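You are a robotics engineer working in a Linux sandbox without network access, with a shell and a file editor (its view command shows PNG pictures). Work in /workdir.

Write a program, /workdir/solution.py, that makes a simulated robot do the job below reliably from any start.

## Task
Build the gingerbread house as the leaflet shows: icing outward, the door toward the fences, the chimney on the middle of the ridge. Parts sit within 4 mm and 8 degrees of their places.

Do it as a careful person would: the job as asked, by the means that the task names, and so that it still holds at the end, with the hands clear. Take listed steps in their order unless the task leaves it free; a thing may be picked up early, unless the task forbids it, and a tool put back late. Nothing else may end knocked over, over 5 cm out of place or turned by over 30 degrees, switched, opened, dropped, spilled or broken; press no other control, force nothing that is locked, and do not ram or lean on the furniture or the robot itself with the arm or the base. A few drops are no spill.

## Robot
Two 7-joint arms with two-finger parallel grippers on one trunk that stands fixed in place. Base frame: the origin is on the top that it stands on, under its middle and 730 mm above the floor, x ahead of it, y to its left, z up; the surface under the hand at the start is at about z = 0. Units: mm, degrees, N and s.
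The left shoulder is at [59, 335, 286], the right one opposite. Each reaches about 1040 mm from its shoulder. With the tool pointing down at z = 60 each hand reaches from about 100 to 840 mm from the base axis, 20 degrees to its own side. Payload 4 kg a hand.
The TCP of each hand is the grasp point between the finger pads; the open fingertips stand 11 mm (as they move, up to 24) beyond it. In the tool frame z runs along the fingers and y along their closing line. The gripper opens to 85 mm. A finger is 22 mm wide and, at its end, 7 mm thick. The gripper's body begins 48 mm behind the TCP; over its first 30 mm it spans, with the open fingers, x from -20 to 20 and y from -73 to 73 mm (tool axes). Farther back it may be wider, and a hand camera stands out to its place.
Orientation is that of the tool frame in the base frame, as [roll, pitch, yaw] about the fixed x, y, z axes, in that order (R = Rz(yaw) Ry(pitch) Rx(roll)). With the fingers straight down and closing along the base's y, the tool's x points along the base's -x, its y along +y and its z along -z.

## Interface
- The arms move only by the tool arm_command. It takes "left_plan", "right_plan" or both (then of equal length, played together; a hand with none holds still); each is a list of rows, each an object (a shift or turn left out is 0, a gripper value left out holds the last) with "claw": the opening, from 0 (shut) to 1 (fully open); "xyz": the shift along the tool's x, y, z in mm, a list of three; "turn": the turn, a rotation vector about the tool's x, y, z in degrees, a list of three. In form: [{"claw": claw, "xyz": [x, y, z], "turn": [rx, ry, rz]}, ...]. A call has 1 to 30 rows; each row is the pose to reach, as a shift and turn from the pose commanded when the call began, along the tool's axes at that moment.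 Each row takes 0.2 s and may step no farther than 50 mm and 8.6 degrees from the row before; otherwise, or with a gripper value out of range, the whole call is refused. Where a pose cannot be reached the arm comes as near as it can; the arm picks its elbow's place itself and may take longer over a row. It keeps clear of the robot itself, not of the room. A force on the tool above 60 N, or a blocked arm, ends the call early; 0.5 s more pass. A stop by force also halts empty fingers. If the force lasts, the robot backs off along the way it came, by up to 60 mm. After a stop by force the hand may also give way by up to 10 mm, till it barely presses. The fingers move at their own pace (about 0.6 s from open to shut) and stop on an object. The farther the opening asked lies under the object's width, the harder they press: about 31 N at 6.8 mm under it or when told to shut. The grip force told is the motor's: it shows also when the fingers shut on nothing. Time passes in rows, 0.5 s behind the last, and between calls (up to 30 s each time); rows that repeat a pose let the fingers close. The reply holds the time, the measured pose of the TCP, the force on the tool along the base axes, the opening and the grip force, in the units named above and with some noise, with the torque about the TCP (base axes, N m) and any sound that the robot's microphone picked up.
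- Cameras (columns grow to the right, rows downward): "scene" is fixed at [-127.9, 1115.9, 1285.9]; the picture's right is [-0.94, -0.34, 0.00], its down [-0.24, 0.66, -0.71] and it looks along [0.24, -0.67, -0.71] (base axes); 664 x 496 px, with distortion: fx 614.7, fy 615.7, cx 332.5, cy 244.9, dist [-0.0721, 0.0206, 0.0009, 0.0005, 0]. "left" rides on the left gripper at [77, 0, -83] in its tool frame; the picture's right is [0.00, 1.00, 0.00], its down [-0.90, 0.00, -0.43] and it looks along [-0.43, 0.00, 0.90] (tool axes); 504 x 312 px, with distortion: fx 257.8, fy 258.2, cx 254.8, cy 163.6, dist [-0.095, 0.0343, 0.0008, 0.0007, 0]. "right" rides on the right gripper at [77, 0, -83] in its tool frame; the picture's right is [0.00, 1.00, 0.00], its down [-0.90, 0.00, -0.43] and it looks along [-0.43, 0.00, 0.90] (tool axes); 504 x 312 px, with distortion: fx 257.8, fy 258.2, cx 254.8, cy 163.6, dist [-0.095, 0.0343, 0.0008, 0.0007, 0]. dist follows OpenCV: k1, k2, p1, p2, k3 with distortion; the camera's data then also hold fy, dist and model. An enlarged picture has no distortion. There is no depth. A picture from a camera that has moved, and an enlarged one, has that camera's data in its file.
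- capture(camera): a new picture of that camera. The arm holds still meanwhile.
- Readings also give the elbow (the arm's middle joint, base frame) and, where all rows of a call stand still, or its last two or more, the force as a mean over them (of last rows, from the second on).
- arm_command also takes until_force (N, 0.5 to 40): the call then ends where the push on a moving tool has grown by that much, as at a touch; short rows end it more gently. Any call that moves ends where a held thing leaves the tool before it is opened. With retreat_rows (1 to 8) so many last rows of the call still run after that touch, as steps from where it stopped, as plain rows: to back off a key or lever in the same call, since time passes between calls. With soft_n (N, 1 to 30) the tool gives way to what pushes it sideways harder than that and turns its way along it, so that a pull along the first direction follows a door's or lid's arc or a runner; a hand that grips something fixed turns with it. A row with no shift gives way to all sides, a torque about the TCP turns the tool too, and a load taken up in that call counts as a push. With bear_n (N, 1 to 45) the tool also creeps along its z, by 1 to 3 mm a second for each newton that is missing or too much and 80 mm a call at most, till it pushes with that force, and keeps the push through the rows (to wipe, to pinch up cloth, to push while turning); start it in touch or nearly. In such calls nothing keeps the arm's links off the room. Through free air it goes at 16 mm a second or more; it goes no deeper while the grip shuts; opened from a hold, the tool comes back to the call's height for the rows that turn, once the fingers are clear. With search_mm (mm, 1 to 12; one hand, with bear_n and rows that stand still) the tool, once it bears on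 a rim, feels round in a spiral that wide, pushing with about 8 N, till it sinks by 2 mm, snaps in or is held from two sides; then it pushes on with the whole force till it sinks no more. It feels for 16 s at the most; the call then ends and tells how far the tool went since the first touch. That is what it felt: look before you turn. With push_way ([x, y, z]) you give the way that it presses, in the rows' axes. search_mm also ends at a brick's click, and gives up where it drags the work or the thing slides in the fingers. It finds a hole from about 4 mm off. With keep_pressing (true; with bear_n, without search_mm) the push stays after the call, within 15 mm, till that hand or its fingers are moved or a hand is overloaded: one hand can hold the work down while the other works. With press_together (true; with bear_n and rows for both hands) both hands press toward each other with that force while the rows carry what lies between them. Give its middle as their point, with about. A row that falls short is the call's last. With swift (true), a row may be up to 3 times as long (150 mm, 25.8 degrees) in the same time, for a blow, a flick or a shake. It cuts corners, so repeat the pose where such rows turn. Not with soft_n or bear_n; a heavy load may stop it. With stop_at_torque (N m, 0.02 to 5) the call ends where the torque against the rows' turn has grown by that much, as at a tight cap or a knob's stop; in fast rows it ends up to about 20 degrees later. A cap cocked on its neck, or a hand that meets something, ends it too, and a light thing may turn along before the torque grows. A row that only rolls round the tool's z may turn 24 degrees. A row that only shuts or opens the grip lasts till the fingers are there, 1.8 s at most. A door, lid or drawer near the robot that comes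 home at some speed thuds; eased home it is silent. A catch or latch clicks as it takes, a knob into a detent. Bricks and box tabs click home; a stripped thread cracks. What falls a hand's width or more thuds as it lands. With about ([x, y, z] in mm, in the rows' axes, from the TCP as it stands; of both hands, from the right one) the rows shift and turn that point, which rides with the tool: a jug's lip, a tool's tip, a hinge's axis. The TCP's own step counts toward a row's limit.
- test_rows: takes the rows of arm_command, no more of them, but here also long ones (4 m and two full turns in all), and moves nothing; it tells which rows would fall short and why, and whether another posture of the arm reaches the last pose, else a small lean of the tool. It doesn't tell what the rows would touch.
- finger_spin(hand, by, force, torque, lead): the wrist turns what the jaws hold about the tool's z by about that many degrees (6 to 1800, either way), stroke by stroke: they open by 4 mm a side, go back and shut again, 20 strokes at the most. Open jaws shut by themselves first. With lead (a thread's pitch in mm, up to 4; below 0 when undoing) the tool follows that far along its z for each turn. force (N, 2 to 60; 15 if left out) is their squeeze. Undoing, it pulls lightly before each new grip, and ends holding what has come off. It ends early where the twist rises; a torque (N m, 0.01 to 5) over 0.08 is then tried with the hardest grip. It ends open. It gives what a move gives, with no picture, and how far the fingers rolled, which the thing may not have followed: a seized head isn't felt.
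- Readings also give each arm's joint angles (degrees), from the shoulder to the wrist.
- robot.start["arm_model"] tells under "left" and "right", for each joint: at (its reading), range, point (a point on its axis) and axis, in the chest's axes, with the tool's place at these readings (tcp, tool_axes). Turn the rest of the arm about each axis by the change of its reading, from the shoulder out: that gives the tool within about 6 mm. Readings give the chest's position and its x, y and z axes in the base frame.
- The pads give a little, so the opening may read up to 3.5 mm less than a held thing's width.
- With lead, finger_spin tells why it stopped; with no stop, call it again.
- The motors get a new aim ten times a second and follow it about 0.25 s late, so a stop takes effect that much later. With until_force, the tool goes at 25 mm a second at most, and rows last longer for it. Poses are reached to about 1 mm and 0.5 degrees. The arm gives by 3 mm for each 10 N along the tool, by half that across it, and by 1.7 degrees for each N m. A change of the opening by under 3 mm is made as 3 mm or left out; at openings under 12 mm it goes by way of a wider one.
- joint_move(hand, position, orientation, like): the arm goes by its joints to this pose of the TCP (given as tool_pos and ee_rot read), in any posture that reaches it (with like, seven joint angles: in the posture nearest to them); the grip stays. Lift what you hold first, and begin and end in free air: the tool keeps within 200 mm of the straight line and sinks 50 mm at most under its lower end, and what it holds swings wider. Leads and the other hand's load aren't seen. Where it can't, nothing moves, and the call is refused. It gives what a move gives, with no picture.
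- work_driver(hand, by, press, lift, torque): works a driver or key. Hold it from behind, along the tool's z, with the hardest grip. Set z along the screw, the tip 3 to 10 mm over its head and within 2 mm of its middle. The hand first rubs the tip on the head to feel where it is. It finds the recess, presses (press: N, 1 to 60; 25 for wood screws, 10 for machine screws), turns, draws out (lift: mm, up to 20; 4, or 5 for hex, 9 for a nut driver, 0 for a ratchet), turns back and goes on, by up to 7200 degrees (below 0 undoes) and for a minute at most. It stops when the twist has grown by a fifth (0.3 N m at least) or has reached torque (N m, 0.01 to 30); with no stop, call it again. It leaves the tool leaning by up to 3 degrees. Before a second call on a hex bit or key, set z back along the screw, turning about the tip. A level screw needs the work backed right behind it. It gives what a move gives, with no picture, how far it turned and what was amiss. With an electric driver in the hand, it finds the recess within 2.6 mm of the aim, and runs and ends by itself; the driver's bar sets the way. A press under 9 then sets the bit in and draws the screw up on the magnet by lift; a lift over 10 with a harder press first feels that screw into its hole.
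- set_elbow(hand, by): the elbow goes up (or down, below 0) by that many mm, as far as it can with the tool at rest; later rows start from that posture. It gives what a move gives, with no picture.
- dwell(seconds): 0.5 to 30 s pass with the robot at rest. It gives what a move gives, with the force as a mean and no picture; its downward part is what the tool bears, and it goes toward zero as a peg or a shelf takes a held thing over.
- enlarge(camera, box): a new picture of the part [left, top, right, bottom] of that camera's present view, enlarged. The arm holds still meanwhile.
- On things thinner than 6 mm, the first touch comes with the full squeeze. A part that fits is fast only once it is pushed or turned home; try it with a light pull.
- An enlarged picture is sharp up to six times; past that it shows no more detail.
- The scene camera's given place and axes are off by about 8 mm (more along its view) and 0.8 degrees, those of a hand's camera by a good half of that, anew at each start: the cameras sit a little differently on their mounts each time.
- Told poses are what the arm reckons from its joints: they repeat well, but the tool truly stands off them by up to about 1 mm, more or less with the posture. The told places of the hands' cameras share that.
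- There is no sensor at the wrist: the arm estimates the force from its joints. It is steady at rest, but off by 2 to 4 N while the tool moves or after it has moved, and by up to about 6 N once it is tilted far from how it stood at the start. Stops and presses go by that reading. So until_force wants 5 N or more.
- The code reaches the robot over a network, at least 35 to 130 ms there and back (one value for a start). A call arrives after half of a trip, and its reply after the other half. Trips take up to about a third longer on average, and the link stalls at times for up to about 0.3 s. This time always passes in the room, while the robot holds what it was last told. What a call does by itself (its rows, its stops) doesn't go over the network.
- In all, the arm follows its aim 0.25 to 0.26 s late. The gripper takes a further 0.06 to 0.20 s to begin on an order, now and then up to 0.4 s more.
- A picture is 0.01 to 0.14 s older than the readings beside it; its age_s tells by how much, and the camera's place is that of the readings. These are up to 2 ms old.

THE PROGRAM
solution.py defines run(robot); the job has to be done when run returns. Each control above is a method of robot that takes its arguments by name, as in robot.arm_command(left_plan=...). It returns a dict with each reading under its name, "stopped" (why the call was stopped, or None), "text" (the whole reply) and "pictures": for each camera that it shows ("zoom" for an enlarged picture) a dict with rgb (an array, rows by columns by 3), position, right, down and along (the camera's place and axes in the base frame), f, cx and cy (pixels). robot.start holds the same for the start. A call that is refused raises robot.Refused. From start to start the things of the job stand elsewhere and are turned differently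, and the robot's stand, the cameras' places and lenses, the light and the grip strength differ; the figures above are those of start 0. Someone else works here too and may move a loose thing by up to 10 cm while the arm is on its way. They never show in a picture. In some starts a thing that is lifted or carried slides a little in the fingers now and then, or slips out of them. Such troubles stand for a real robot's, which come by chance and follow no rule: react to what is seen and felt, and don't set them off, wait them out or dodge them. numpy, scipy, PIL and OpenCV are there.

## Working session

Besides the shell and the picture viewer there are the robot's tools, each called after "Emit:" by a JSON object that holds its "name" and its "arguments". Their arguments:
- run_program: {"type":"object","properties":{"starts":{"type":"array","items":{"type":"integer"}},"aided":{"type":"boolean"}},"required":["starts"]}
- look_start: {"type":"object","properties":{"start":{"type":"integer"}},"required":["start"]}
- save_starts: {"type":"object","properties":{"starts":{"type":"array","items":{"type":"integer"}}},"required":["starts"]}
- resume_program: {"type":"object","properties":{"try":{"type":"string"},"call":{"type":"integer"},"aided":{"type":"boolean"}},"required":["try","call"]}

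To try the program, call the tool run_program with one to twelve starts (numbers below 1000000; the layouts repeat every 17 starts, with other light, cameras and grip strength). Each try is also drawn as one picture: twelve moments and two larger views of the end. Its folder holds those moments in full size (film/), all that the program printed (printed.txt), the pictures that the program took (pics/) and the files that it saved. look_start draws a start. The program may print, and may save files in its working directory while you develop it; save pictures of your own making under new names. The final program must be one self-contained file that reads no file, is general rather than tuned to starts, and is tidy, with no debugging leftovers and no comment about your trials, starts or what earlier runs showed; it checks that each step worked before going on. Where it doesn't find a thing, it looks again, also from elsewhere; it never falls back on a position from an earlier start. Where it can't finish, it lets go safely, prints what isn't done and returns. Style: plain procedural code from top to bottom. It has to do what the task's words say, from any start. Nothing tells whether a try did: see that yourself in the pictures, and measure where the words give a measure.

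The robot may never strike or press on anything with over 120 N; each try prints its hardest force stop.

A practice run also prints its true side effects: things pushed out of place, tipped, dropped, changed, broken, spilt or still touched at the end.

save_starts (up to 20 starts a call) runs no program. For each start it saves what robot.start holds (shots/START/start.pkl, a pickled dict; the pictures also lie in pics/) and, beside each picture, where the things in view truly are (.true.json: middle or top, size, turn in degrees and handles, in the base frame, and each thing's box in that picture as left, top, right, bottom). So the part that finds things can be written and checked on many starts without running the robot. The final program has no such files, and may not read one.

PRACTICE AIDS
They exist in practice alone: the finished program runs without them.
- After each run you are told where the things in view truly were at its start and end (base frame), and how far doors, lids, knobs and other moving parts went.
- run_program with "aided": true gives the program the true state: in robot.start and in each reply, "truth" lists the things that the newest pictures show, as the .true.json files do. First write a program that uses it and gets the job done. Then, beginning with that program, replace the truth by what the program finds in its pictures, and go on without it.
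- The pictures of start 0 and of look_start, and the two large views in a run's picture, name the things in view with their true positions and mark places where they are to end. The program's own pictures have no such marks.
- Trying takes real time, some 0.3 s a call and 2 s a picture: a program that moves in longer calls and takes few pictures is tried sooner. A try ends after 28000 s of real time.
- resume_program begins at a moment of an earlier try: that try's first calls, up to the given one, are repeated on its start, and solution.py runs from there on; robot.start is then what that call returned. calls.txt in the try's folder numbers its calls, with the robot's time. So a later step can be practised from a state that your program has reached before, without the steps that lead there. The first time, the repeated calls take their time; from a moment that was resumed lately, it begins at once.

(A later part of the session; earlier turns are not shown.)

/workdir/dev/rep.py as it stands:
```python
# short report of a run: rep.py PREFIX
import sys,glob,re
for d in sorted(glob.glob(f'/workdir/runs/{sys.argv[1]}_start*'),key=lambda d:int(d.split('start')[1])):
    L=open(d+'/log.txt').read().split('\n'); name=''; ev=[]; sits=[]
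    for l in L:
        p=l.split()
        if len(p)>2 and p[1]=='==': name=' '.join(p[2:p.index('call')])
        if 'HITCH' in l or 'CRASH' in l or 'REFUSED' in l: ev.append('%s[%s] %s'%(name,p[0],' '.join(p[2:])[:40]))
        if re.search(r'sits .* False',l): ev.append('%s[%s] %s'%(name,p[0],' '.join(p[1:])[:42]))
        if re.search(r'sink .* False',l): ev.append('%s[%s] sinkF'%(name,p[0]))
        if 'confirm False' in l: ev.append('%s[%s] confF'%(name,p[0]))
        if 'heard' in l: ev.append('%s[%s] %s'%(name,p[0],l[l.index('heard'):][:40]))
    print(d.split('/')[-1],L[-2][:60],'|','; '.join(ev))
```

Emit:
{"name": "run_program", "arguments": {"starts": [192,197,169,209,221,226,237,244], "aided": true}}

```text
start 192: the program ran to its end; ended at 1013 s after 607 calls; force stops 0; side effects: none; picture: runs/032_start192/film.png
truly, at the start (base frame, mm): door gable middle [420.0, 240.0, 76.0], turned -90.0 degrees; window gable middle [422.0, -300.0, 76.0], turned -90.0 degrees; gingerbread wall middle [362.0, 230.0, 49.0], turned -90.0 degrees; gingerbread wall middle [362.0, -290.0, 49.0], turned -90.0 degrees; gingerbread fir middle [307.0, 290.0, 53.0], turned -90.0 degrees; gingerbread fir middle [307.0, -350.0, 53.0], turned -90.0 degrees; gingerbread fence middle [307.0, 180.0, 32.0], turned -90.0 degrees; gingerbread fence middle [307.0, -240.0, 32.0], turned -90.0 degrees; gingerbread roof middle [162.0, 184.0, 25.0], turned 9.0 degrees; gingerbread roof middle [217.0, -265.0, 25.0], turned 0.0 degrees; gingerbread chimney middle [132.0, 284.0, 17.0], turned -135.0 degrees; candy lamp middle [217.0, -385.0, 50.0], turned -90.0 degrees; gingerbread leaflet middle [596.0, 60.0, 133.0], turned -91.0 degrees; slotted base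 middle [282.0, -30.0, 23.0], turned -90.0 degrees; pastry board middle [307.0, -30.0, 13.0], turned -90.0 degrees; red t-shirt middle [619.0, -317.0, 31.0], its own corners (two of the hem, then the upper outer ends) [[596.0, -346.0, 1.0], [604.0, -283.0, 1.0], [595.0, -230.0, 1.0], [657.0, -356.0, 1.0]], the middle of its top edge [631.0, -295.0, 58.0], 20% lying open
truly, at the end (base frame, mm): door gable middle [265.0, -30.0, 84.0], turned -90.0 degrees; window gable middle [367.0, -31.0, 84.0], turned 90.0 degrees; gingerbread wall middle [318.0, 26.0, 57.0], turned 180.0 degrees; gingerbread wall middle [316.0, -86.0, 57.0], turned 0.0 degrees; gingerbread fir middle [232.0, 67.0, 61.0], turned -90.0 degrees; gingerbread fir middle [232.0, -129.0, 61.0], turned 91.0 degrees; gingerbread fence middle [195.0, 25.0, 40.0], turned -90.0 degrees; gingerbread fence middle [195.0, -85.0, 40.0], turned 90.0 degrees; gingerbread roof middle [317.0, 14.0, 127.0], turned -90.0 degrees; gingerbread roof middle [318.0, -75.0, 127.0], turned 90.0 degrees; gingerbread chimney middle [318.0, -30.0, 170.0], turned 90.0 degrees; candy lamp middle [229.0, 10.0, 58.0], turned 59.0 degrees; spider plant middle [540.0, 636.0, 376.0], turned -90.0 degrees
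truly, parts that move: top right linen drawer slides from 0 (shut) to 304 (open) mm: 0 at the start, 0 to 0 on the way, 0 at the end
The house is built.

start 197: the program ran to its end; ended at 898 s after 548 calls; force stops 0; side effects: none; picture: runs/032_start197/film.png
truly, at the start (base frame, mm): door gable middle [470.0, 240.0, 76.0], turned -90.0 degrees; window gable middle [472.0, -300.0, 76.0], turned -90.0 degrees; gingerbread wall middle [412.0, 230.0, 49.0], turned -90.0 degrees; gingerbread wall middle [412.0, -290.0, 49.0], turned -90.0 degrees; gingerbread fir middle [357.0, 290.0, 53.0], turned -90.0 degrees; gingerbread fir middle [357.0, -350.0, 53.0], turned -90.0 degrees; gingerbread fence middle [357.0, 180.0, 32.0], turned -90.0 degrees; gingerbread fence middle [357.0, -240.0, 32.0], turned -90.0 degrees; gingerbread roof middle [198.0, -254.0, 23.0], turned -22.0 degrees; gingerbread chimney middle [172.0, 368.0, 17.0], turned -20.0 degrees; candy lamp middle [267.0, -385.0, 50.0], turned -90.0 degrees; gingerbread leaflet middle [654.0, 37.0, 133.0], turned -93.0 degrees; slotted base middle [332.0, -30.0, 23.0], turned -90.0 degrees; pastry board middle [357.0, -30.0, 13.0], turned -90.0 degrees; red t-shirt middle [669.0, -317.0, 31.0], its own corners (two of the hem, then the upper outer ends) [[646.0, -346.0, 1.0], [654.0, -283.0, 1.0], [645.0, -230.0, 1.0], [707.0, -356.0, 1.0]], the middle of its top edge [681.0, -295.0, 58.0], 20% lying open
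truly, at the end (base frame, mm): door gable middle [315.0, -30.0, 84.0], turned -90.0 degrees; window gable middle [417.0, -30.0, 84.0], turned 90.0 degrees; gingerbread wall middle [367.0, 26.0, 57.0], turned 180.0 degrees; gingerbread wall middle [368.0, -86.0, 57.0], turned 0.0 degrees; gingerbread fir middle [282.0, 68.0, 61.0], turned -90.0 degrees; gingerbread fir middle [282.0, -128.0, 61.0], turned -90.0 degrees; gingerbread fence middle [245.0, 25.0, 40.0], turned -90.0 degrees; gingerbread fence middle [245.0, -84.0, 40.0], turned -90.0 degrees; gingerbread roof middle [367.0, 14.0, 127.0], turned -90.0 degrees; gingerbread roof middle [367.0, -74.0, 127.0], turned 90.0 degrees; gingerbread chimney middle [367.0, -30.0, 170.0], turned -90.0 degrees; spider plant middle [590.0, 636.0, 376.0], turned -90.0 degrees
truly, parts that move: top right linen drawer slides from 0 (shut) to 304 (open) mm: 0 at the start, 0 to 0 on the way, 0 at the end
The house is built.

start 169: the program ran to its end; ended at 1081 s after 630 calls; force stops 0; side effects: none; picture: runs/032_start169/film.png
truly, at the start (base frame, mm): door gable middle [470.0, 290.0, 76.0], turned -90.0 degrees; window gable middle [472.0, -250.0, 76.0], turned -90.0 degrees; gingerbread wall middle [412.0, 280.0, 49.0], turned -90.0 degrees; gingerbread wall middle [412.0, -240.0, 49.0], turned -90.0 degrees; gingerbread fir middle [357.0, 340.0, 53.0], turned -90.0 degrees; gingerbread fir middle [357.0, -300.0, 53.0], turned -90.0 degrees; gingerbread fence middle [357.0, 230.0, 32.0], turned -90.0 degrees; gingerbread fence middle [357.0, -190.0, 32.0], turned -90.0 degrees; gingerbread roof middle [237.0, 287.0, 25.0], turned 40.0 degrees; gingerbread roof middle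 [204.0, -209.0, 24.0], turned 168.0 degrees; gingerbread chimney middle [185.0, 427.0, 17.0], turned 155.0 degrees; candy lamp middle [267.0, -335.0, 50.0], turned -90.0 degrees; gingerbread leaflet middle [642.0, 61.0, 133.0], turned -81.0 degrees; slotted base middle [332.0, 20.0, 23.0], turned -90.0 degrees; pastry board middle [357.0, 20.0, 13.0], turned -90.0 degrees; red t-shirt middle [669.0, -267.0, 31.0], its own corners (two of the hem, then the upper outer ends) [[646.0, -296.0, 1.0], [654.0, -232.0, 1.0], [645.0, -180.0, 1.0], [707.0, -306.0, 1.0]], the middle of its top edge [681.0, -245.0, 58.0], 20% lying open
truly, at the end (base frame, mm): door gable middle [315.0, 21.0, 84.0], turned -90.0 degrees; window gable middle [417.0, 20.0, 84.0], turned 90.0 degrees; gingerbread wall middle [367.0, -37.0, 57.0], turned 0.0 degrees; gingerbread fir middle [282.0, 118.0, 61.0], turned -90.0 degrees; gingerbread fir middle [282.0, -78.0, 61.0], turned -90.0 degrees; gingerbread fence middle [245.0, 75.0, 40.0], turned -90.0 degrees; gingerbread fence middle [245.0, -36.0, 40.0], turned -90.0 degrees; gingerbread roof middle [367.0, 64.0, 127.0], turned 90.0 degrees; gingerbread roof middle [367.0, -24.0, 127.0], turned 90.0 degrees; gingerbread chimney middle [368.0, 20.0, 171.0], turned 90.0 degrees; candy lamp middle [279.0, 60.0, 58.0], turned 33.0 degrees
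truly, parts that move: top right linen drawer slides from 0 (shut) to 304 (open) mm: 0 at the start, 0 to 0 on the way, 0 at the end
right roof: it has been moved
chimney: it slipped out of the fingers
chimney: it slipped out of the fingers
chimney: no free way for the left hand
The house is built.

start 209: the program ran to its end; ended at 950 s after 563 calls; force stops 0; side effects: none; picture: runs/032_start209/film.png
truly, at the start (base frame, mm): door gable middle [420.0, 240.0, 76.0], turned -90.0 degrees; window gable middle [422.0, -300.0, 76.0], turned -90.0 degrees; gingerbread wall middle [362.0, 230.0, 49.0], turned -90.0 degrees; gingerbread wall middle [362.0, -290.0, 49.0], turned -90.0 degrees; gingerbread fir middle [307.0, 290.0, 53.0], turned -90.0 degrees; gingerbread fir middle [307.0, -350.0, 53.0], turned -90.0 degrees; gingerbread fence middle [307.0, 180.0, 32.0], turned -90.0 degrees; gingerbread fence middle [307.0, -240.0, 32.0], turned -90.0 degrees; gingerbread roof middle [162.0, 184.0, 25.0], turned 9.0 degrees; gingerbread roof middle [217.0, -265.0, 25.0], turned 0.0 degrees; gingerbread chimney middle [132.0, 284.0, 17.0], turned -135.0 degrees; candy lamp middle [217.0, -385.0, 50.0], turned -90.0 degrees; red t-shirt middle [619.0, -317.0, 31.0], its own corners (two of the hem, then the upper outer ends) [[596.0, -346.0, 1.0], [604.0, -283.0, 1.0], [595.0, -230.0, 1.0], [657.0, -356.0, 1.0]], the middle of its top edge [631.0, -295.0, 58.0], 20% lying open; gingerbread leaflet middle [596.0, 60.0, 133.0], turned -91.0 degrees; slotted base middle [282.0, -30.0, 23.0], turned -90.0 degrees; folded blue t-shirt middle [604.0, -541.0, 31.0], turned -89.0 degrees
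truly, at the end (base frame, mm): door gable middle [266.0, -30.0, 84.0], turned -90.0 degrees; window gable middle [367.0, -31.0, 84.0], turned 90.0 degrees; gingerbread wall middle [317.0, 26.0, 57.0], turned 180.0 degrees; gingerbread wall middle [318.0, -86.0, 57.0], turned 0.0 degrees; gingerbread fir middle [232.0, 68.0, 61.0], turned -91.0 degrees; gingerbread fir middle [232.0, -128.0, 61.0], turned 90.0 degrees; gingerbread fence middle [195.0, 25.0, 40.0], turned -90.0 degrees; gingerbread fence middle [195.0, -86.0, 40.0], turned 90.0 degrees; gingerbread roof middle [318.0, 14.0, 127.0], turned -90.0 degrees; gingerbread roof middle [318.0, -74.0, 127.0], turned 90.0 degrees; gingerbread chimney middle [317.0, -30.0, 170.0], turned 90.0 degrees; candy lamp middle [229.0, 10.0, 58.0], turned 60.0 degrees; spider plant middle [540.0, 636.0, 376.0], turned -90.0 degrees
truly, parts that move: top right linen drawer slides from 0 (shut) to 304 (open) mm: 0 at the start, 0 to 0 on the way, 0 at the end
The house is built.

start 221: the program ran to its end; ended at 900 s after 537 calls; force stops 0; side effects: none; picture: runs/032_start221/film.png
truly, at the start (base frame, mm): door gable middle [470.0, 240.0, 76.0], turned -90.0 degrees; window gable middle [472.0, -300.0, 76.0], turned -90.0 degrees; gingerbread wall middle [412.0, 230.0, 49.0], turned -90.0 degrees; gingerbread wall middle [412.0, -290.0, 49.0], turned -90.0 degrees; gingerbread fir middle [357.0, 290.0, 53.0], turned -90.0 degrees; gingerbread fence middle [357.0, 180.0, 32.0], turned -90.0 degrees; gingerbread fence middle [357.0, -240.0, 32.0], turned -90.0 degrees; gingerbread roof middle [220.0, 216.0, 25.0], turned 135.0 degrees; gingerbread roof middle [220.0, -282.0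, 25.0], turned -8.0 degrees; gingerbread chimney middle [181.0, 346.0, 17.0], turned 172.0 degrees; candy lamp middle [267.0, -385.0, 50.0], turned -90.0 degrees; red t-shirt middle [669.0, -317.0, 31.0], its own corners (two of the hem, then the upper outer ends) [[646.0, -346.0, 1.0], [654.0, -282.0, 1.0], [645.0, -230.0, 1.0], [707.0, -356.0, 1.0]], the middle of its top edge [681.0, -295.0, 58.0], 20% lying open; gingerbread leaflet middle [640.0, 44.0, 133.0], turned -97.0 degrees; slotted base middle [332.0, -30.0, 23.0], turned -90.0 degrees; pastry board middle [357.0, -30.0, 13.0], turned -90.0 degrees; folded blue t-shirt middle [663.0, -564.0, 31.0], turned -89.0 degrees
truly, at the end (base frame, mm): door gable middle [315.0, -30.0, 84.0], turned -90.0 degrees; window gable middle [417.0, -30.0, 84.0], turned 90.0 degrees; gingerbread wall middle [367.0, 27.0, 57.0], turned 180.0 degrees; gingerbread wall middle [368.0, -86.0, 57.0], turned 0.0 degrees; gingerbread fir middle [282.0, 68.0, 61.0], turned -90.0 degrees; gingerbread fir middle [282.0, -128.0, 61.0], turned -90.0 degrees; gingerbread fence middle [245.0, 25.0, 40.0], turned -90.0 degrees; gingerbread fence middle [245.0, -85.0, 40.0], turned -90.0 degrees; gingerbread roof middle [367.0, 14.0, 127.0], turned 90.0 degrees; gingerbread roof middle [368.0, -74.0, 127.0], turned -90.0 degrees; gingerbread chimney middle [368.0, -30.0, 170.0], turned 90.0 degrees; candy lamp middle [279.0, 10.0, 58.0], turned 31.0 degrees; spider plant middle [590.0, 636.0, 376.0], turned -90.0 degrees
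truly, parts that move: top right linen drawer slides from 0 (shut) to 304 (open) mm: 0 at the start, 0 to 0 on the way, 0 at the end
The house is built.

start 226: the program ran to its end; ended at 964 s after 546 calls; force stops 0; side effects: none; picture: runs/032_start226/film.png
truly, at the start (base frame, mm): door gable middle [420.0, 240.0, 76.0], turned -90.0 degrees; window gable middle [422.0, -300.0, 76.0], turned -90.0 degrees; gingerbread wall middle [362.0, 230.0, 49.0], turned -90.0 degrees; gingerbread wall middle [362.0, -290.0, 49.0], turned -90.0 degrees; gingerbread fir middle [307.0, 290.0, 53.0], turned -90.0 degrees; gingerbread fir middle [307.0, -350.0, 53.0], turned -90.0 degrees; gingerbread fence middle [307.0, 180.0, 32.0], turned -90.0 degrees; gingerbread fence middle [307.0, -240.0, 32.0], turned -90.0 degrees; gingerbread roof middle [162.0, 184.0, 25.0], turned 9.0 degrees; gingerbread roof middle [217.0, -265.0, 25.0], turned 0.0 degrees; gingerbread chimney middle [132.0, 284.0, 17.0], turned -135.0 degrees; candy lamp middle [217.0, -385.0, 50.0], turned -90.0 degrees; red t-shirt middle [619.0, -317.0, 31.0], its own corners (two of the hem, then the upper outer ends) [[596.0, -346.0, 1.0], [604.0, -283.0, 1.0], [595.0, -230.0, 1.0], [657.0, -356.0, 1.0]], the middle of its top edge [631.0, -295.0, 58.0], 20% lying open; gingerbread leaflet middle [596.0, 60.0, 133.0], turned -91.0 degrees; slotted base middle [282.0, -30.0, 23.0], turned -90.0 degrees; pastry board middle [307.0, -30.0, 13.0], turned -90.0 degrees
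truly, at the end (base frame, mm): door gable middle [265.0, -30.0, 84.0], turned -90.0 degrees; window gable middle [367.0, -29.0, 84.0], turned 90.0 degrees; gingerbread wall middle [317.0, 26.0, 57.0], turned 180.0 degrees; gingerbread wall middle [318.0, -86.0, 57.0], turned 0.0 degrees; gingerbread fir middle [232.0, 68.0, 61.0], turned -90.0 degrees; gingerbread fir middle [232.0, -128.0, 61.0], turned -90.0 degrees; gingerbread fence middle [195.0, 25.0, 40.0], turned -90.0 degrees; gingerbread fence middle [195.0, -85.0, 40.0], turned 90.0 degrees; gingerbread roof middle [317.0, 14.0, 127.0], turned -90.0 degrees; gingerbread roof middle [318.0, -74.0, 127.0], turned 90.0 degrees; gingerbread chimney middle [317.0, -30.0, 170.0], turned 90.0 degrees; candy lamp middle [229.0, 10.0, 58.0], turned 65.0 degrees; spider plant middle [540.0, 636.0, 376.0], turned -90.0 degrees
truly, parts that move: top right linen drawer slides from 0 (shut) to 304 (open) mm: 0 at the start, 0 to 0 on the way, 0 at the end
The house is built.

start 237: the program ran to its end; ended at 883 s after 530 calls; force stops 0; side effects: none; picture: runs/032_start237/film.png
truly, at the start (base frame, mm): door gable middle [470.0, 290.0, 76.0], turned -90.0 degrees; window gable middle [472.0, -250.0, 76.0], turned -90.0 degrees; gingerbread wall middle [412.0, 280.0, 49.0], turned -90.0 degrees; gingerbread wall middle [412.0, -240.0, 49.0], turned -90.0 degrees; gingerbread fir middle [357.0, 340.0, 53.0], turned -90.0 degrees; gingerbread fir middle [357.0, -300.0, 53.0], turned -90.0 degrees; gingerbread fence middle [357.0, 230.0, 32.0], turned -90.0 degrees; gingerbread fence middle [357.0, -190.0, 32.0], turned -90.0 degrees; gingerbread roof middle [237.0, 287.0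, 25.0], turned 40.0 degrees; gingerbread roof middle [204.0, -209.0, 24.0], turned 168.0 degrees; gingerbread chimney middle [185.0, 427.0, 17.0], turned 155.0 degrees; candy lamp middle [267.0, -335.0, 50.0], turned -90.0 degrees; slotted base middle [332.0, 20.0, 23.0], turned -90.0 degrees; pastry board middle [357.0, 20.0, 13.0], turned -90.0 degrees; gingerbread leaflet middle [642.0, 61.0, 133.0], turned -81.0 degrees; red t-shirt middle [669.0, -267.0, 31.0], its own corners (two of the hem, then the upper outer ends) [[646.0, -296.0, 1.0], [654.0, -233.0, 1.0], [645.0, -180.0, 1.0], [707.0, -306.0, 1.0]], the middle of its top edge [681.0, -245.0, 58.0], 20% lying open
truly, at the end (base frame, mm): door gable middle [316.0, 20.0, 84.0], turned -90.0 degrees; window gable middle [417.0, 20.0, 84.0], turned 90.0 degrees; gingerbread wall middle [367.0, -36.0, 57.0], turned 0.0 degrees; gingerbread fir middle [282.0, 118.0, 61.0], turned -90.0 degrees; gingerbread fir middle [282.0, -79.0, 61.0], turned -90.0 degrees; gingerbread fence middle [245.0, 75.0, 40.0], turned -90.0 degrees; gingerbread fence middle [245.0, -35.0, 40.0], turned -90.0 degrees; gingerbread roof middle [367.0, 64.0, 127.0], turned 90.0 degrees; gingerbread roof middle [366.0, -24.0, 127.0], turned -90.0 degrees; gingerbread chimney middle [367.0, 20.0, 170.0], turned 90.0 degrees; candy lamp middle [279.0, 60.0, 58.0], turned 30.0 degrees; spider plant middle [590.0, 686.0, 376.0], turned -90.0 degrees
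truly, parts that move: top right linen drawer slides from 0 (shut) to 304 (open) mm: 0 at the start, 0 to 0 on the way, 0 at the end
The house is built.

start 244: the program ran to its end; ended at 987 s after 595 calls; force stops 0; side effects: none; picture: runs/032_start244/film.png
truly, at the start (base frame, mm): door gable middle [470.0, 240.0, 76.0], turned -90.0 degrees; window gable middle [472.0, -300.0, 76.0], turned -90.0 degrees; gingerbread wall middle [412.0, 230.0, 49.0], turned -90.0 degrees; gingerbread wall middle [412.0, -290.0, 49.0], turned -90.0 degrees; gingerbread fir middle [357.0, 290.0, 53.0], turned -90.0 degrees; gingerbread fir middle [357.0, -350.0, 53.0], turned -90.0 degrees; gingerbread fence middle [357.0, 180.0, 32.0], turned -90.0 degrees; gingerbread fence middle [357.0, -240.0, 32.0], turned -90.0 degrees; gingerbread roof middle [267.0, 205.0, 25.0], turned 0.0 degrees; gingerbread roof middle [212.0, -259.0, 25.0], turned -172.0 degrees; gingerbread chimney middle [302.0, 321.0, 36.0], turned -66.0 degrees; candy lamp middle [267.0, -385.0, 50.0], turned -90.0 degrees; red t-shirt middle [669.0, -317.0, 31.0], its own corners (two of the hem, then the upper outer ends) [[646.0, -346.0, 1.0], [654.0, -283.0, 1.0], [645.0, -230.0, 1.0], [707.0, -356.0, 1.0]], the middle of its top edge [681.0, -295.0, 58.0], 20% lying open; slotted base middle [332.0, -30.0, 23.0], turned -90.0 degrees; pastry board middle [357.0, -30.0, 13.0], turned -90.0 degrees; gingerbread leaflet middle [637.0, 102.0, 133.0], turned -96.0 degrees
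truly, at the end (base frame, mm): door gable middle [315.0, -31.0, 84.0], turned -90.0 degrees; window gable middle [417.0, -30.0, 84.0], turned 90.0 degrees; gingerbread wall middle [366.0, 26.0, 57.0], turned 180.0 degrees; gingerbread wall middle [368.0, -87.0, 57.0], turned 0.0 degrees; gingerbread fir middle [282.0, 68.0, 61.0], turned -90.0 degrees; gingerbread fir middle [282.0, -128.0, 61.0], turned -90.0 degrees; gingerbread fence middle [245.0, 24.0, 40.0], turned -90.0 degrees; gingerbread fence middle [245.0, -85.0, 40.0], turned -90.0 degrees; gingerbread roof middle [367.0, 14.0, 127.0], turned -90.0 degrees; gingerbread roof middle [367.0, -74.0, 127.0], turned 90.0 degrees; gingerbread chimney middle [368.0, -30.0, 170.0], turned -90.0 degrees; candy lamp middle [279.0, 10.0, 58.0], turned 31.0 degrees; spider plant middle [590.0, 636.0, 376.0], turned -90.0 degrees
truly, parts that move: top right linen drawer slides from 0 (shut) to 304 (open) mm: 0 at the start, 0 to 0 on the way, 0 at the end
left roof: it slipped out of the fingers
right roof: it slipped out of the fingers
The house is built.
```

```bash
cd /workdir && python3 dev/rep.py 032 | cut -c1-700
```

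```text
032_start169 1081 END [] real 1330 | right roof[431] it has been moved; chimney[553] it slipped out of the fingers; chimney[602] it slipped out of the fingers; chimney[685] no free way for the left hand
032_start192 1013 END [] real 1246 | window gable[252] sits window gable False [2.9 2.3] v[60, 61; window gable[264] sits window gable False [2.8 2.9] v[62, 63
032_start197  898 END [] real 1104 | window gable[226] sinkF
032_start209  950 END [] real 1179 | 
032_start221  900 END [] real 1035 | chimney[558] joint_move it found no way there; nothin; chimney[558] it found no way there; nothing moved
032_start226  964 END [] real 1146 | 
032_start237  883 END [] real 1056 | 
032_start244  987 END [] real 1174 | window gable[235] sits window gable False [2.5 2.1] v[52, 53; window gable[247] sits window gable False [2.8 2.4] v[54, 55; left roof[476] it slipped out of the fingers; right roof[567] it slipped out of the fingers; chimney[668] sits chimney False [2.6 4.8] v[154, 155] n
```

View /workdir/runs/032_start169/film.png

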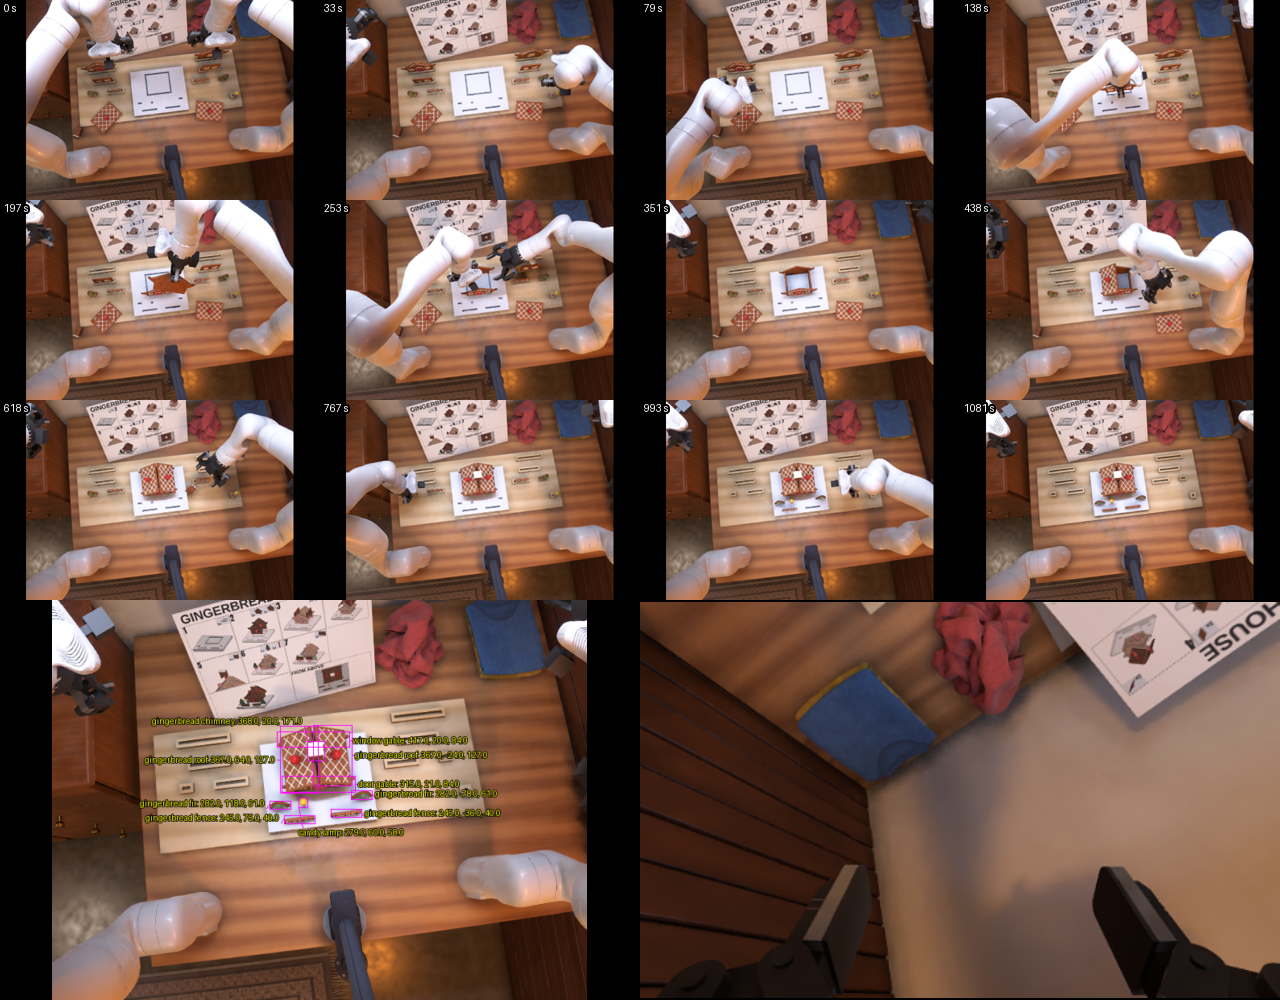

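```bash
cd /workdir && awk '$1>=500 && $1<=770' runs/032_start169/log.txt | cut -c1-170 | head -120; cat dev/z_log.py | head -130
```

```text
 500   confirm True v[121, 122] n1 sure 0.89 moved [ 0.9  0.7 -2.1 -0.6 -0.6 -0.8] true [185, 427, 17] yaw 155 tilt 88 err [-0.  -0.1 -0.3]
 500   grip left w 26.0 lean 120 yaw -25
 517   still True v123 [-0.1  0.1  0.   0.1  0.2  0.1] true [185, 427, 17] yaw 155 tilt 88 err [-0.1 -0.1 -0.3]
 522   still True v124 [-0.1  0.1  0.1  0.4  0.1  0.1] true [185, 427, 17] yaw 155 tilt 88 err [-0.2  0.  -0.3]
 523   squeeze True 26.0 aside 0.2>0.2 23.7:24.9/6.6
 525   HANDOVER chimney call 304
 536     held v[125, 126] n1 sure 0.75 moved [-0.   1.   0.   0.6 -0.4  0.3] | goal [ 20.5 -92.3  45.5  64.9  12.4 -23.5] true [387, -94, 202] yaw -138 tilt 65 err [-0.3 
 545     held v[127, 128] n1 sure 0.84 moved [ 0.   1.3 -1.9  1.   1.2  0.2] | goal [ 21.2 -90.1  45.8  66.2  13.1 -22.7] true [387, -94, 202] yaw -138 tilt 65 err [ 0.6 
 551   squeeze True 34.5 aside 0.0>0.6 32.2:34.4/7.2
 552   #319 arm_command ['stopped in row 1 (right hand): the held thing left the tool; the commanded pose is now the measured one']
 553   HITCH it slipped out of the fingers
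 570   likely chimney ['1.52 [ 329 -133   15]', '1.35 [415 -27  49]', '0.42 [518 -42  54]', '0.34 [ 535 -140   46]']
 589   confirm True v[133, 134] n8 sure 0.42 moved [-15.5   0.1  15.6 -10.3   8.9 -76.4] true [331, -127, 40] yaw -156 tilt 151 err [-0.2 -0.4  0.1]
 589   grip right w 26.0 lean 140 yaw -11
 596   still True v135 [ 0.1 -0.1 -0.2 -0.2 -0.2 -0.2] true [331, -127, 40] yaw -156 tilt 151 err [-0.2 -0.4  0.3]
 600   still True v136 [-0.1  0.1 -0.2 -0.  -0.2  0.4] true [327, -132, 40] yaw -152 tilt 143 err [3.8 4.4 0.6]
 601   squeeze True 26.0 aside -0.0>1.1 23.7:23.5/3.1
 601   #343 arm_command ['stopped in row 3 (right hand): the held thing left the tool; the commanded pose is now the measured one']
 602   HITCH it slipped out of the fingers
 609   likely chimney ['2.44 [ 315 -135   23]', '0.46 [ 477 -213   47]', '0.28 [ 188 -262   18]', '0.24 [473 -81  50]']
 622   confirm True v[141, 142] n8 sure 0.44 moved [-1.8 -0.1 -2.3  0.7  5.2  1.4] true [315, -133, 38] yaw -146 tilt 126 err [-3.8  5.4 -8.8]
 622   grip right w 32.0 lean 130 yaw -57
 643   still True v143 [-0.1  0.1 -0.2  0.2  0.5  0.2] true [315, -133, 38] yaw -146 tilt 126 err [-3.8  5.3 -8.6]
 646   still True v144 [-0.2  0.   0.   0.3  0.3  0.3] true [315, -133, 38] yaw -146 tilt 126 err [-3.7  5.4 -8.6]
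 649   #364 arm_command ['stopped in row 2 (right hand): the held thing left the tool; the commanded pose is now the measured one']
 652   #366 arm_command ['stopped in row 2 (right hand): the held thing left the tool; the commanded pose is now the measured one']
 655   #368 arm_command ['stopped in row 2 (right hand): the held thing left the tool; the commanded pose is now the measured one']
 663   squeeze True 32.0 aside 0.5>0.2 29.7:30.5/0.2 29.1:30.0/3.0 28.5:32.5/0.0 27.8:28.0/0.0 27.0:28.8/6.5
 666   HANDOVER chimney call 373
 682     held v[145, 146] n21 sure 0.41 moved [-0.1  0.3  6.9 -1.  40.6  0.1] | goal [-11.3 140.6  49.6 -29.5 -13.5 -80.9] true [357, 167, 206] yaw 6 tilt 24 err [ 1.5  4
 685   HITCH no free way for the left hand
 685   HANDOVER chimney call 380
 695     held v[147, 148] n21 sure 0.50 moved [-5.1  1.8 -8.4  2.2  9.3  0.7] | goal [ -40.6 -188.7  -35.6  -34.2    6.7  -59. ] true [334, -162, 129] yaw 26 tilt 36 err 
 712     held v[149, 150] n1 sure 0.87 moved [ 1.8 -1.7 -3.  -1.1 -2.1  0.1] | goal [ -42.1 -192.1  -36.9  -36.3    5.4  -58.3] true [334, -162, 129] yaw 26 tilt 36 err [
 718   squeeze True 28.5 aside -0.2>-0.2 26.2:28.3/6.5
 723     held v[151, 152] n1 sure 0.83 moved [ 0.4 -0.1  0.3 -0.1 -0.5  0.4] | goal [ -41.8 -192.4  -36.5  -36.5    5.1  -57.7] true [334, -162, 129] yaw 26 tilt 36 err [
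 734     held v[153, 154] n1 sure 0.86 moved [-1.  -1.  -0.5 -0.6  0.2  0.1] | goal [-0.4 -1.1 30.5 -0.6  0.1  0.2] true [367, 20, 201] yaw 90 tilt 0 err [-0.6 -0.9 -0.6]
 738     held v[155, 156] n1 sure 0.84 moved [-0.   0.1 -0.2  0.3  0.2  0.4] | goal [-0.3  0.1  7.   0.2  0.2  0.6] true [367, 20, 177] yaw 90 tilt 0 err [-0.4 -0.1 -0.1]
 738   lined True [-0.3  0.1 -0.   0.2  0.2  0.6]
 739     held v[157, 158] n1 sure 0.81 moved [-0.2 -0.3 -0.1 -0.4 -0.   0.1] | goal [-0.2 -0.2  0.3 -0.2  0.2  0.7] true [367, 20, 171] yaw 90 tilt 0 err [-0.3 -0.2 -0.8]
 739   sink chimney True [-0.2 -0.2 -0.2 -0.2  0.2  0.7] 6.6
 744   sits chimney True [2.6 4.4] v[159, 160] n1 sure 0.79 moved [ 2.8 -2.6  1.2 -2.5 -3.6 -1.1] true [368, 20, 171] yaw 90 tilt 0 err [ 0.  -1.8  0.4]
 744 == left fir call 419 real 918
 756   confirm True v[161, 162] n8 sure 0.51 moved [ 0.5 -0.4  0.8  0.4  0.4  0. ] true [357, 340, 53] yaw -90 tilt 0 err [-0.2 -0.1  0.1]
 756   grip left w 7 lean 0 yaw -90
 762   still True v163 [ 0.   0.  -0.   0.   0.   0.3] true [357, 340, 53] yaw -90 tilt 0 err [-0.2 -0.1  0.1]
 767   still True v164 [ 0.1 -0.   0.   0.  -0.   0.1] true [357, 340, 53] yaw -90 tilt 0 err [-0.1 -0.1  0.1]
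 768   squeeze True 7 aside -0.0>-0.1 6.2:6.7/2.1


# ================================================================ development logging
import pickle as _pk, time as _tm, traceback as _tb
np.set_printoptions(precision=1, suppress=True, linewidth=200)
_L = {'f': None, 'truth': [], 'views': [], 'n': 0}
_NAME = {'wall': 'gingerbread wall', 'fir': 'gingerbread fir', 'fence': 'gingerbread fence', 'roof': 'gingerbread roof',
         'chimney': 'gingerbread chimney', 'lamp': 'candy lamp', 'base': 'slotted base'}
def _log(*a):
    if _L['f'] is None: _L['f'] = open('log.txt', 'w'); _L['t0'] = _tm.time(); _L['d'] = open('dump.pkl', 'wb')
    print('%4.0f' % S['reading']['t'], *a, file=_L['f'], flush=True)
def _dump(tag, **k):
    if _L['f'] is None: _log('')
    _pk.dump(dict(tag=tag, t=S['reading']['t'], **k), _L['d']); _L['d'].flush()
def _state():
    return {k: v for k, v in S.items() if k not in ('robot', 'reading')}
def _true(kind, T):
    c = [t for t in _L['truth'] if t['name'] == _NAME.get(kind, kind)]
    if not c or T is None: return ''
    t = min(c, key=lambda t: np.linalg.norm(middle(kind, T) - t['centre']))
    return 'true %s yaw %.0f tilt %.0f err %s' % ([int(x) for x in t['centre']], t['yaw'], t['tilt'], middle(kind, T) - t['centre'])
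def _pose(kind, T):
    return '%s %s' % (middle(kind, T), Rotation.from_matrix(T[:3, :3]).as_euler('xyz', degrees=True))
class _Robot:
    def __init__(s, r): s.r, s.start, s.Refused = r, r.start, r.Refused
    def __getattr__(s, name):
        def call(**k):
            try: out = getattr(s.r, name)(**k)
            except s.r.Refused as e:
                _log('REFUSED', name, str(e)[:200]); raise
            _L['n'] += 1
            if out.get('truth'): _L['truth'] = out['truth']
            extra = [l for l in out.get('text', '').split('\n') if l.startswith(('heard', 'hardest', 'stopped'))]
            extra = [l for l in extra if not l.startswith('hardest') or l != _L.get('hard')]
            for l in extra:
                if l.startswith('hardest'): _L['hard'] = l
            if extra: _log('  #%d' % _L['n'], name, [l[:110] for l in extra])
            return out
        return call
def _wrap(name):
    def deco(f):
        old = globals()[name]
        globals()[name] = lambda *a, **k: f(old, *a, **k)
    return deco
@_wrap('make_view')
def _(old, picture, hand, balls):
    v = old(picture, hand, balls); v['id'] = len(_L['views']); _L['views'].append(0)
    _dump('view', id=v['id'], hand=hand, balls=balls.astype(np.float32), pic={**picture, 'rgb': cv2.imencode('.png', picture['rgb'])[1]}, truth=_L['truth'])
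    return v
@_wrap('best_fit')
def _(old, piece, starts, views, slack, about=None):
    used = []; kind = piece['kind']
    T, sure = old(piece, (used.append(s) or s for s in starts), views, slack, about); starts = used
    _dump('fit', name=piece['name'], kind=kind, starts=starts, views=[(v['id'], v['camera']) for v in views], slack=slack, about=about, T=T, sure=sure, state=_state())
    _L['fit'] = 'v%s n%d sure %.2f moved %s' % ([v['id'] for v in views], len(starts), sure, apart(starts[0], T))
    return T, sure
@_wrap('calibrate')
def _(old, hand, views, base):
    b, share = old(hand, views, base); _log('calibrate', hand, '%.2f' % share, S['mount'][hand], apart(np.eye(4), b), _true('base', b)); return b, share
@_wrap('take_stock')
def _(old, views):
    _dump('stock', views=[(v['id'], v['camera']) for v in views], state=_state())
    old(views)
    for p in S['pieces']: _log('stock', p['name'], p['T'] is not None and _pose(p['kind'], p['T']))
@_wrap('likely')
def _(old, kind, rests, views, region):
    _dump('likely', kind=kind, views=[(v['id'], v['camera']) for v in views], state=_state())
    out = old(kind, rests, views, region); _log('  likely', kind, ['%.2f %s' % (r, middle(kind, T).round().astype(int)) for r, T in out[:4]]); return out
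@_wrap('confirm')
def _(old, piece, T):
    out = old(piece, T); _log('  confirm', bool(out), _L.get('fit'), _true(piece['kind'], piece['T'] if out else T)); return out
@_wrap('choose_grip')
def _(old, piece):
    r = old(piece)
    if r: Z = piece['T'] @ r[1]['pose']; _log('  grip', r[0], 'w', r[1]['width'], 'lean %.0f yaw %.0f' % (angle(r[1]['pose'][:3, 2], -UP), np.degrees(np.arctan2(Z[1, 0], Z[0, 0]))))
    return r
@_wrap('still_there')
def _(old, hand, piece, views):
    T = piece['T']; out = old(hand, piece, views); _log('  still', out, 'v%d' % (len(_L['views']) - 1), apart(T, piece['T']), _true(piece['kind'], piece['T'])); return out
@_wrap('squeeze')
def _(old, hand, piece, grip):
    _L['sq'] = []; a = apart(tool(hand), piece['T'] @ grip['pose'])[1]; out = old(hand, piece, grip)
    _log('  squeeze', out, grip['width'], 'aside %.1f>%.1f' % (a, apart(tool(hand), piece['T'] @ grip['pose'])[1]), *_L['sq'][::2]); return out
@_wrap('jaws')
def _(old, hand, opening):
    old(hand, opening); _L.setdefault('sq', []).append('%.1f:%.1f/%.1f' % (opening, S['reading'][hand + '_opening'], S['reading'][hand + '_grasp_force']))
@_wrap('measure_held')
def _(old, hand, piece):
    try: old(hand, piece)
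    finally: _log('    held', _L.get('fit'), '| goal', apart(goal_of(piece) @ min(MODELS[piece['kind']]['same'], key=lambda s: np.linalg.norm(apart(goal_of(piece) @ s, piece['T'])[3:])), piece['T']), _true(piece['kind'], piece['T']))
@_wrap('line_up')
def _(old, hand, piece, target, slack):
    out = old(hand, piece, target, slack); _log('  lined', out, apart(target, piece['T'])); return out
@_wrap('sink')
def _(old, hand, piece, above, goal):
    out = old(hand, piece, above, goal); _log('  sink', piece['name'], out, apart(goal, piece['T']), S['reading'][hand + '_grasp_force']); return out
@_wrap('hand_over')
def _(old, hand, piece):
    _log('  HANDOVER', piece['name'], 'call', _L['n']); return old(hand, piece)
@_wrap('inspect')
def _(old):
    _log('== inspect call', _L['n']); _dump('piece', name='inspect', call=_L['n'], state=_state()); return old()
@_wrap('sits_right')
def _(old, piece, views, spare):
    out = old(piece, views, spare); _log('  sits', piece['name'], out, np.array(off_place(piece)), _L.get('fit'), _true(piece['kind'], piece['T'])); return out
@_wrap('fit_in')
def _(old, piece):
    _log('==', piece['name'], 'call', _L['n'], 'real %.0f' % (_tm.time() - _L['t0'])); _dump('piece', name=piece['name'], call=_L['n'], state=_state()); return old(piece)
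_init = Hitch.__init__
def _hitch(self, *a): _log('  HITCH', *a); _init(self, *a)
Hitch.__init__ = _hitch
@_wrap('run')
def _(old, robot):
    try: old(_Robot(robot))
    except Exception:
        _log('CRASH', _tb.format_exc()); raise
    _log('END', [p['name'] for p in S['pieces'] if not p['done']], 'real %.0f' % (_tm.time() - _L['t0']))
```

```bash
cd /workdir && for s in 237 192 197 209 221 226; do echo == $s; grep -A8 HANDOVER runs/032_start$s/log.txt | cut -c1-200 | head -8; done; sed -n '312,326p' runs/032_start169/calls.txt | cut -c1-300
```

```text
== 237
 510   HANDOVER chimney call 293
 520     held v[120, 121] n1 sure 0.81 moved [-0.1  0.7  1.4  0.2 -0.2  0.2] | goal [ 20.2 -93.8  46.   64.2  13.  -23.6] true [387, -96, 202] yaw -139 tilt 65 err [-0.6  0.4  1. ]
 525     held v[122, 123] n1 sure 0.76 moved [ 0.3  0.4 -0.4  0.2 -0.7 -0.1] | goal [ 20.6 -93.5  46.1  64.2  12.4 -24.1] true [387, -96, 202] yaw -139 tilt 65 err [-0.4  0.7  1.1]
 531   squeeze True 34.5 aside 0.2>-0.2 32.2:34.0/5.1
 536     held v[124, 125] n1 sure 0.86 moved [-0.4 -0.2  0.6  0.7  1.1 -0.1] | goal [ 20.3 -93.8  46.4  65.2  13.3 -23.7] true [387, -95, 202] yaw -139 tilt 65 err [-0.4 -0.7  0.9]
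 554     held v[126, 127] n1 sure 0.84 moved [-0.3  0.1 -0.5  1.   0.3 -0.1] | goal [-0.5  0.3 30.7  0.9  0.3 -0.1] true [367, 20, 201] yaw 90 tilt 1 err [-0.6 -0.6  0.2]
 557     held v[128, 129] n1 sure 0.83 moved [-0.2 -0.1  0.3  0.2  0.2  0. ] | goal [-0.8 -0.1  6.3  0.2  0.4 -0. ] true [367, 20, 177] yaw 90 tilt 0 err [-0.8 -0.7 -0.3]
 558     held v[130, 131] n1 sure 0.82 moved [-0.2 -0.1 -0.4  0.2 -0.4 -0.2] | goal [-0.1 -0.2  6.8  0.3 -0.1 -0.3] true [367, 20, 177] yaw 90 tilt 0 err [-0.4 -0.8  0.2]
== 192
 636   HANDOVER chimney call 358
 647     held v[142, 143] n1 sure 0.95 moved [ 0.5 -0.1  1.   0.4  0.8  0.1] | goal [ -1.5 124.9   5.9   2.1 -24.   15.6] true [328, -153, 174] yaw 105 tilt 25 err [0.3 0.3 0.9]
 657     held v[144, 145] n1 sure 0.94 moved [-0.7 -0.3  0.1  0.3 -0.1  1.2] | goal [ -2.  124.3   5.7   2.2 -24.1  16.9] true [328, -153, 174] yaw 105 tilt 25 err [0.8 1.1 0.7]
 664   squeeze True 28.5 aside 0.4>0.9 26.2:28.5/5.5
 669     held v[146, 147] n1 sure 0.85 moved [ 1.1  0.3  0.2  1.2 -0.7  0. ] | goal [ -2.3 124.7   5.5   3.5 -24.6  17.3] true [329, -153, 174] yaw 106 tilt 25 err [0.1 1.2 0.4]
 676     held v[148, 149] n1 sure 0.86 moved [ 0.1 -2.1 -0.3 -2.1  0.   0.2] | goal [-0.3 -1.9 30.7 -2.1  0.1  0.1] true [317, -31, 201] yaw 89 tilt 2 err [-0.3  0.   0.7]
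 679     held v[150, 151] n1 sure 0.87 moved [-0.4  1.7  0.6  3.9 -0.3 -0.9] | goal [-0.4  1.6  7.1  3.7 -0.1 -1. ] true [317, -30, 177] yaw 89 tilt 4 err [-0.4  0.1  1.1]
 680     held v[152, 153] n1 sure 0.92 moved [ 0.  -0.  -0.2 -0.2 -0.1 -0. ] | goal [-0.3  0.3  6.7 -0.2  0.  -0. ] true [317, -29, 177] yaw 90 tilt 0 err [-0.2 -0.6  0.8]
== 197
 534   HANDOVER chimney call 311
 545     held v[132, 133] n1 sure 0.78 moved [-0.4 -0.9  0.2 -0.8 -0.4 -0.8] | goal [-73.2 -94.7  10.8  76.4  16.3  -2.1] true [298, -147, 162] yaw 52 tilt 79 err [-1.1 -0.5  1.2]
 550     held v[134, 135] n1 sure 0.86 moved [ 0.2  2.1 -1.4  2.5 -0.6 -0.3] | goal [-73.  -93.   12.4  78.8  16.1  -3.2] true [298, -147, 162] yaw 52 tilt 79 err [-1.3  1.   1.8]
 556   squeeze True 34.5 aside 0.1>-0.5 32.2:33.9/4.0
 562     held v[136, 137] n1 sure 0.73 moved [ 0.1 -1.2  2.  -1.   1.1 -0.2] | goal [-72.4 -94.9  11.8  77.9  17.2  -2.4] true [298, -147, 162] yaw 51 tilt 78 err [-0.3 -0.8  1.5]
 578     held v[138, 139] n1 sure 0.78 moved [-1.2  1.1 -0.   1.1  1.  -0.5] | goal [-1.4  0.9 31.   1.   0.9 -0.4] true [366, -29, 202] yaw -90 tilt 2 err [-0.7 -0.9 -0. ]
 580     held v[140, 141] n1 sure 0.81 moved [ 0.8  0.7  0.2  0.5 -0.6 -0. ] | goal [ 1.   0.5  6.9  0.4 -0.6  0.1] true [367, -30, 178] yaw -90 tilt 1 err [ 0.  -0.1 -0.1]
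 582     held v[142, 143] n1 sure 0.80 moved [-0.2  0.  -0.2  0.2  0.  -0.1] | goal [-0.  -0.1  7.   0.2 -0.2 -0. ] true [367, -30, 178] yaw -90 tilt 0 err [-0.8 -0.6  0. ]
== 209
 576   HANDOVER chimney call 322
 588     held v[130, 131] n1 sure 0.70 moved [ 0.5 -1.1 -0.2  0.4  0.6 -0.8] | goal [  8.1 107.7  50.4  -1.2 -17.8  27.9] true [316, -136, 220] yaw 117 tilt 18 err [-1.  -0.3 -0.7]
 597     held v[132, 133] n1 sure 0.88 moved [-1.3  0.4  0.2  0.7 -0.4  1.1] | goal [  6.7 107.4  50.2  -0.6 -18.   29.1] true [316, -136, 220] yaw 117 tilt 18 err [ 0.4  0.3 -0.9]
 603   squeeze True 28.5 aside 0.1>0.9 26.2:28.4/4.8
 608     held v[134, 135] n1 sure 0.92 moved [ 0.4 -0.7  0.2 -1.3 -0.1 -0.1] | goal [  6.6 106.7  50.3  -1.8 -18.4  28.9] true [317, -136, 219] yaw 117 tilt 18 err [-0.2  0.5  0.2]
 617     held v[136, 137] n1 sure 0.89 moved [-0.4 -2.2  0.1 -4.5  0.3 -0.1] | goal [-0.3 -2.  30.9 -4.4  0.6 -0.3] true [317, -30, 201] yaw 89 tilt 0 err [-0.3 -0.1 -0.1]
 620     held v[138, 139] n1 sure 0.86 moved [-0.1 -0.6  0.3  0.1  0.2  0.6] | goal [-0.2 -0.5  7.3 -0.   0.2  0.7] true [317, -30, 177] yaw 89 tilt 4 err [-0.4 -0.4  0.3]
 620   lined True [-0.2 -0.5  0.3 -0.   0.2  0.7]
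== 221
== 226
 563   HANDOVER chimney call 302
 574     held v[124, 125] n1 sure 0.83 moved [-3.2 -7.7  0.6 -0.8  0.6 -6.4] | goal [  9.2  77.5  30.7   5.1 -31.   29.7] true [319, -103, 198] yaw 119 tilt 31 err [-0.7  0.3 -0.1]
 584     held v[126, 127] n1 sure 0.84 moved [-0.4 -0.5 -0.  -0.3  0.2 -0.7] | goal [  9.2  76.8  30.6   4.9 -30.8  28.9] true [319, -103, 198] yaw 119 tilt 31 err [-0.7  0.8 -0.2]
 590   squeeze True 28.5 aside -0.1>0.2 26.2:28.5/6.2
 595     held v[128, 129] n1 sure 0.84 moved [ 0.2  0.1  0.1  1.3 -0.3 -0.3] | goal [  9.   77.   30.5   6.3 -30.7  29. ] true [319, -103, 198] yaw 119 tilt 31 err [-0.7  1.2 -0.3]
 602     held v[130, 131] n1 sure 0.92 moved [ 0.1 -1.3  0.2  0.9 -0.1 -0.2] | goal [ 0.3 -1.4 31.3  0.9 -0.  -0.1] true [317, -31, 202] yaw 90 tilt 1 err [-0.3 -1.  -0.2]
 605     held v[132, 133] n1 sure 0.92 moved [-0.3  0.  -0.1  0.1  0.2 -0.3] | goal [-0.5 -0.   6.5  0.1  0.4 -0.5] true [317, -30, 177] yaw 90 tilt 0 err [-0.9 -0.3  0.1]
 605   lined True [-0.5 -0.  -0.5  0.1  0.4 -0.5]
312 544.7 s joint_move
313 544.8 s enlarge
314 544.9 s enlarge
315 545.7 s arm_command
316 549.5 s arm_command
317 551.0 s arm_command
318 552.5 s arm_command
319 553.2 s arm_command
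320 555.8 s arm_command
321 559.6 s joint_move
322 561.5 s arm_command
323 566.4 s joint_move
324 567.5 s joint_move
325 567.5 s capture
326 567.6 s enlarge
```

```bash
cd /workdir && cat dev/show.py | head -40; python3 dev/show.py 032_start169 125 126 127 128 159 160 2>&1 | tail -3
```

```text
exec(open('/workdir/dev/t.py').read())
show(sys.argv[1],[int(a) for a in sys.argv[2:]],size=380)
```

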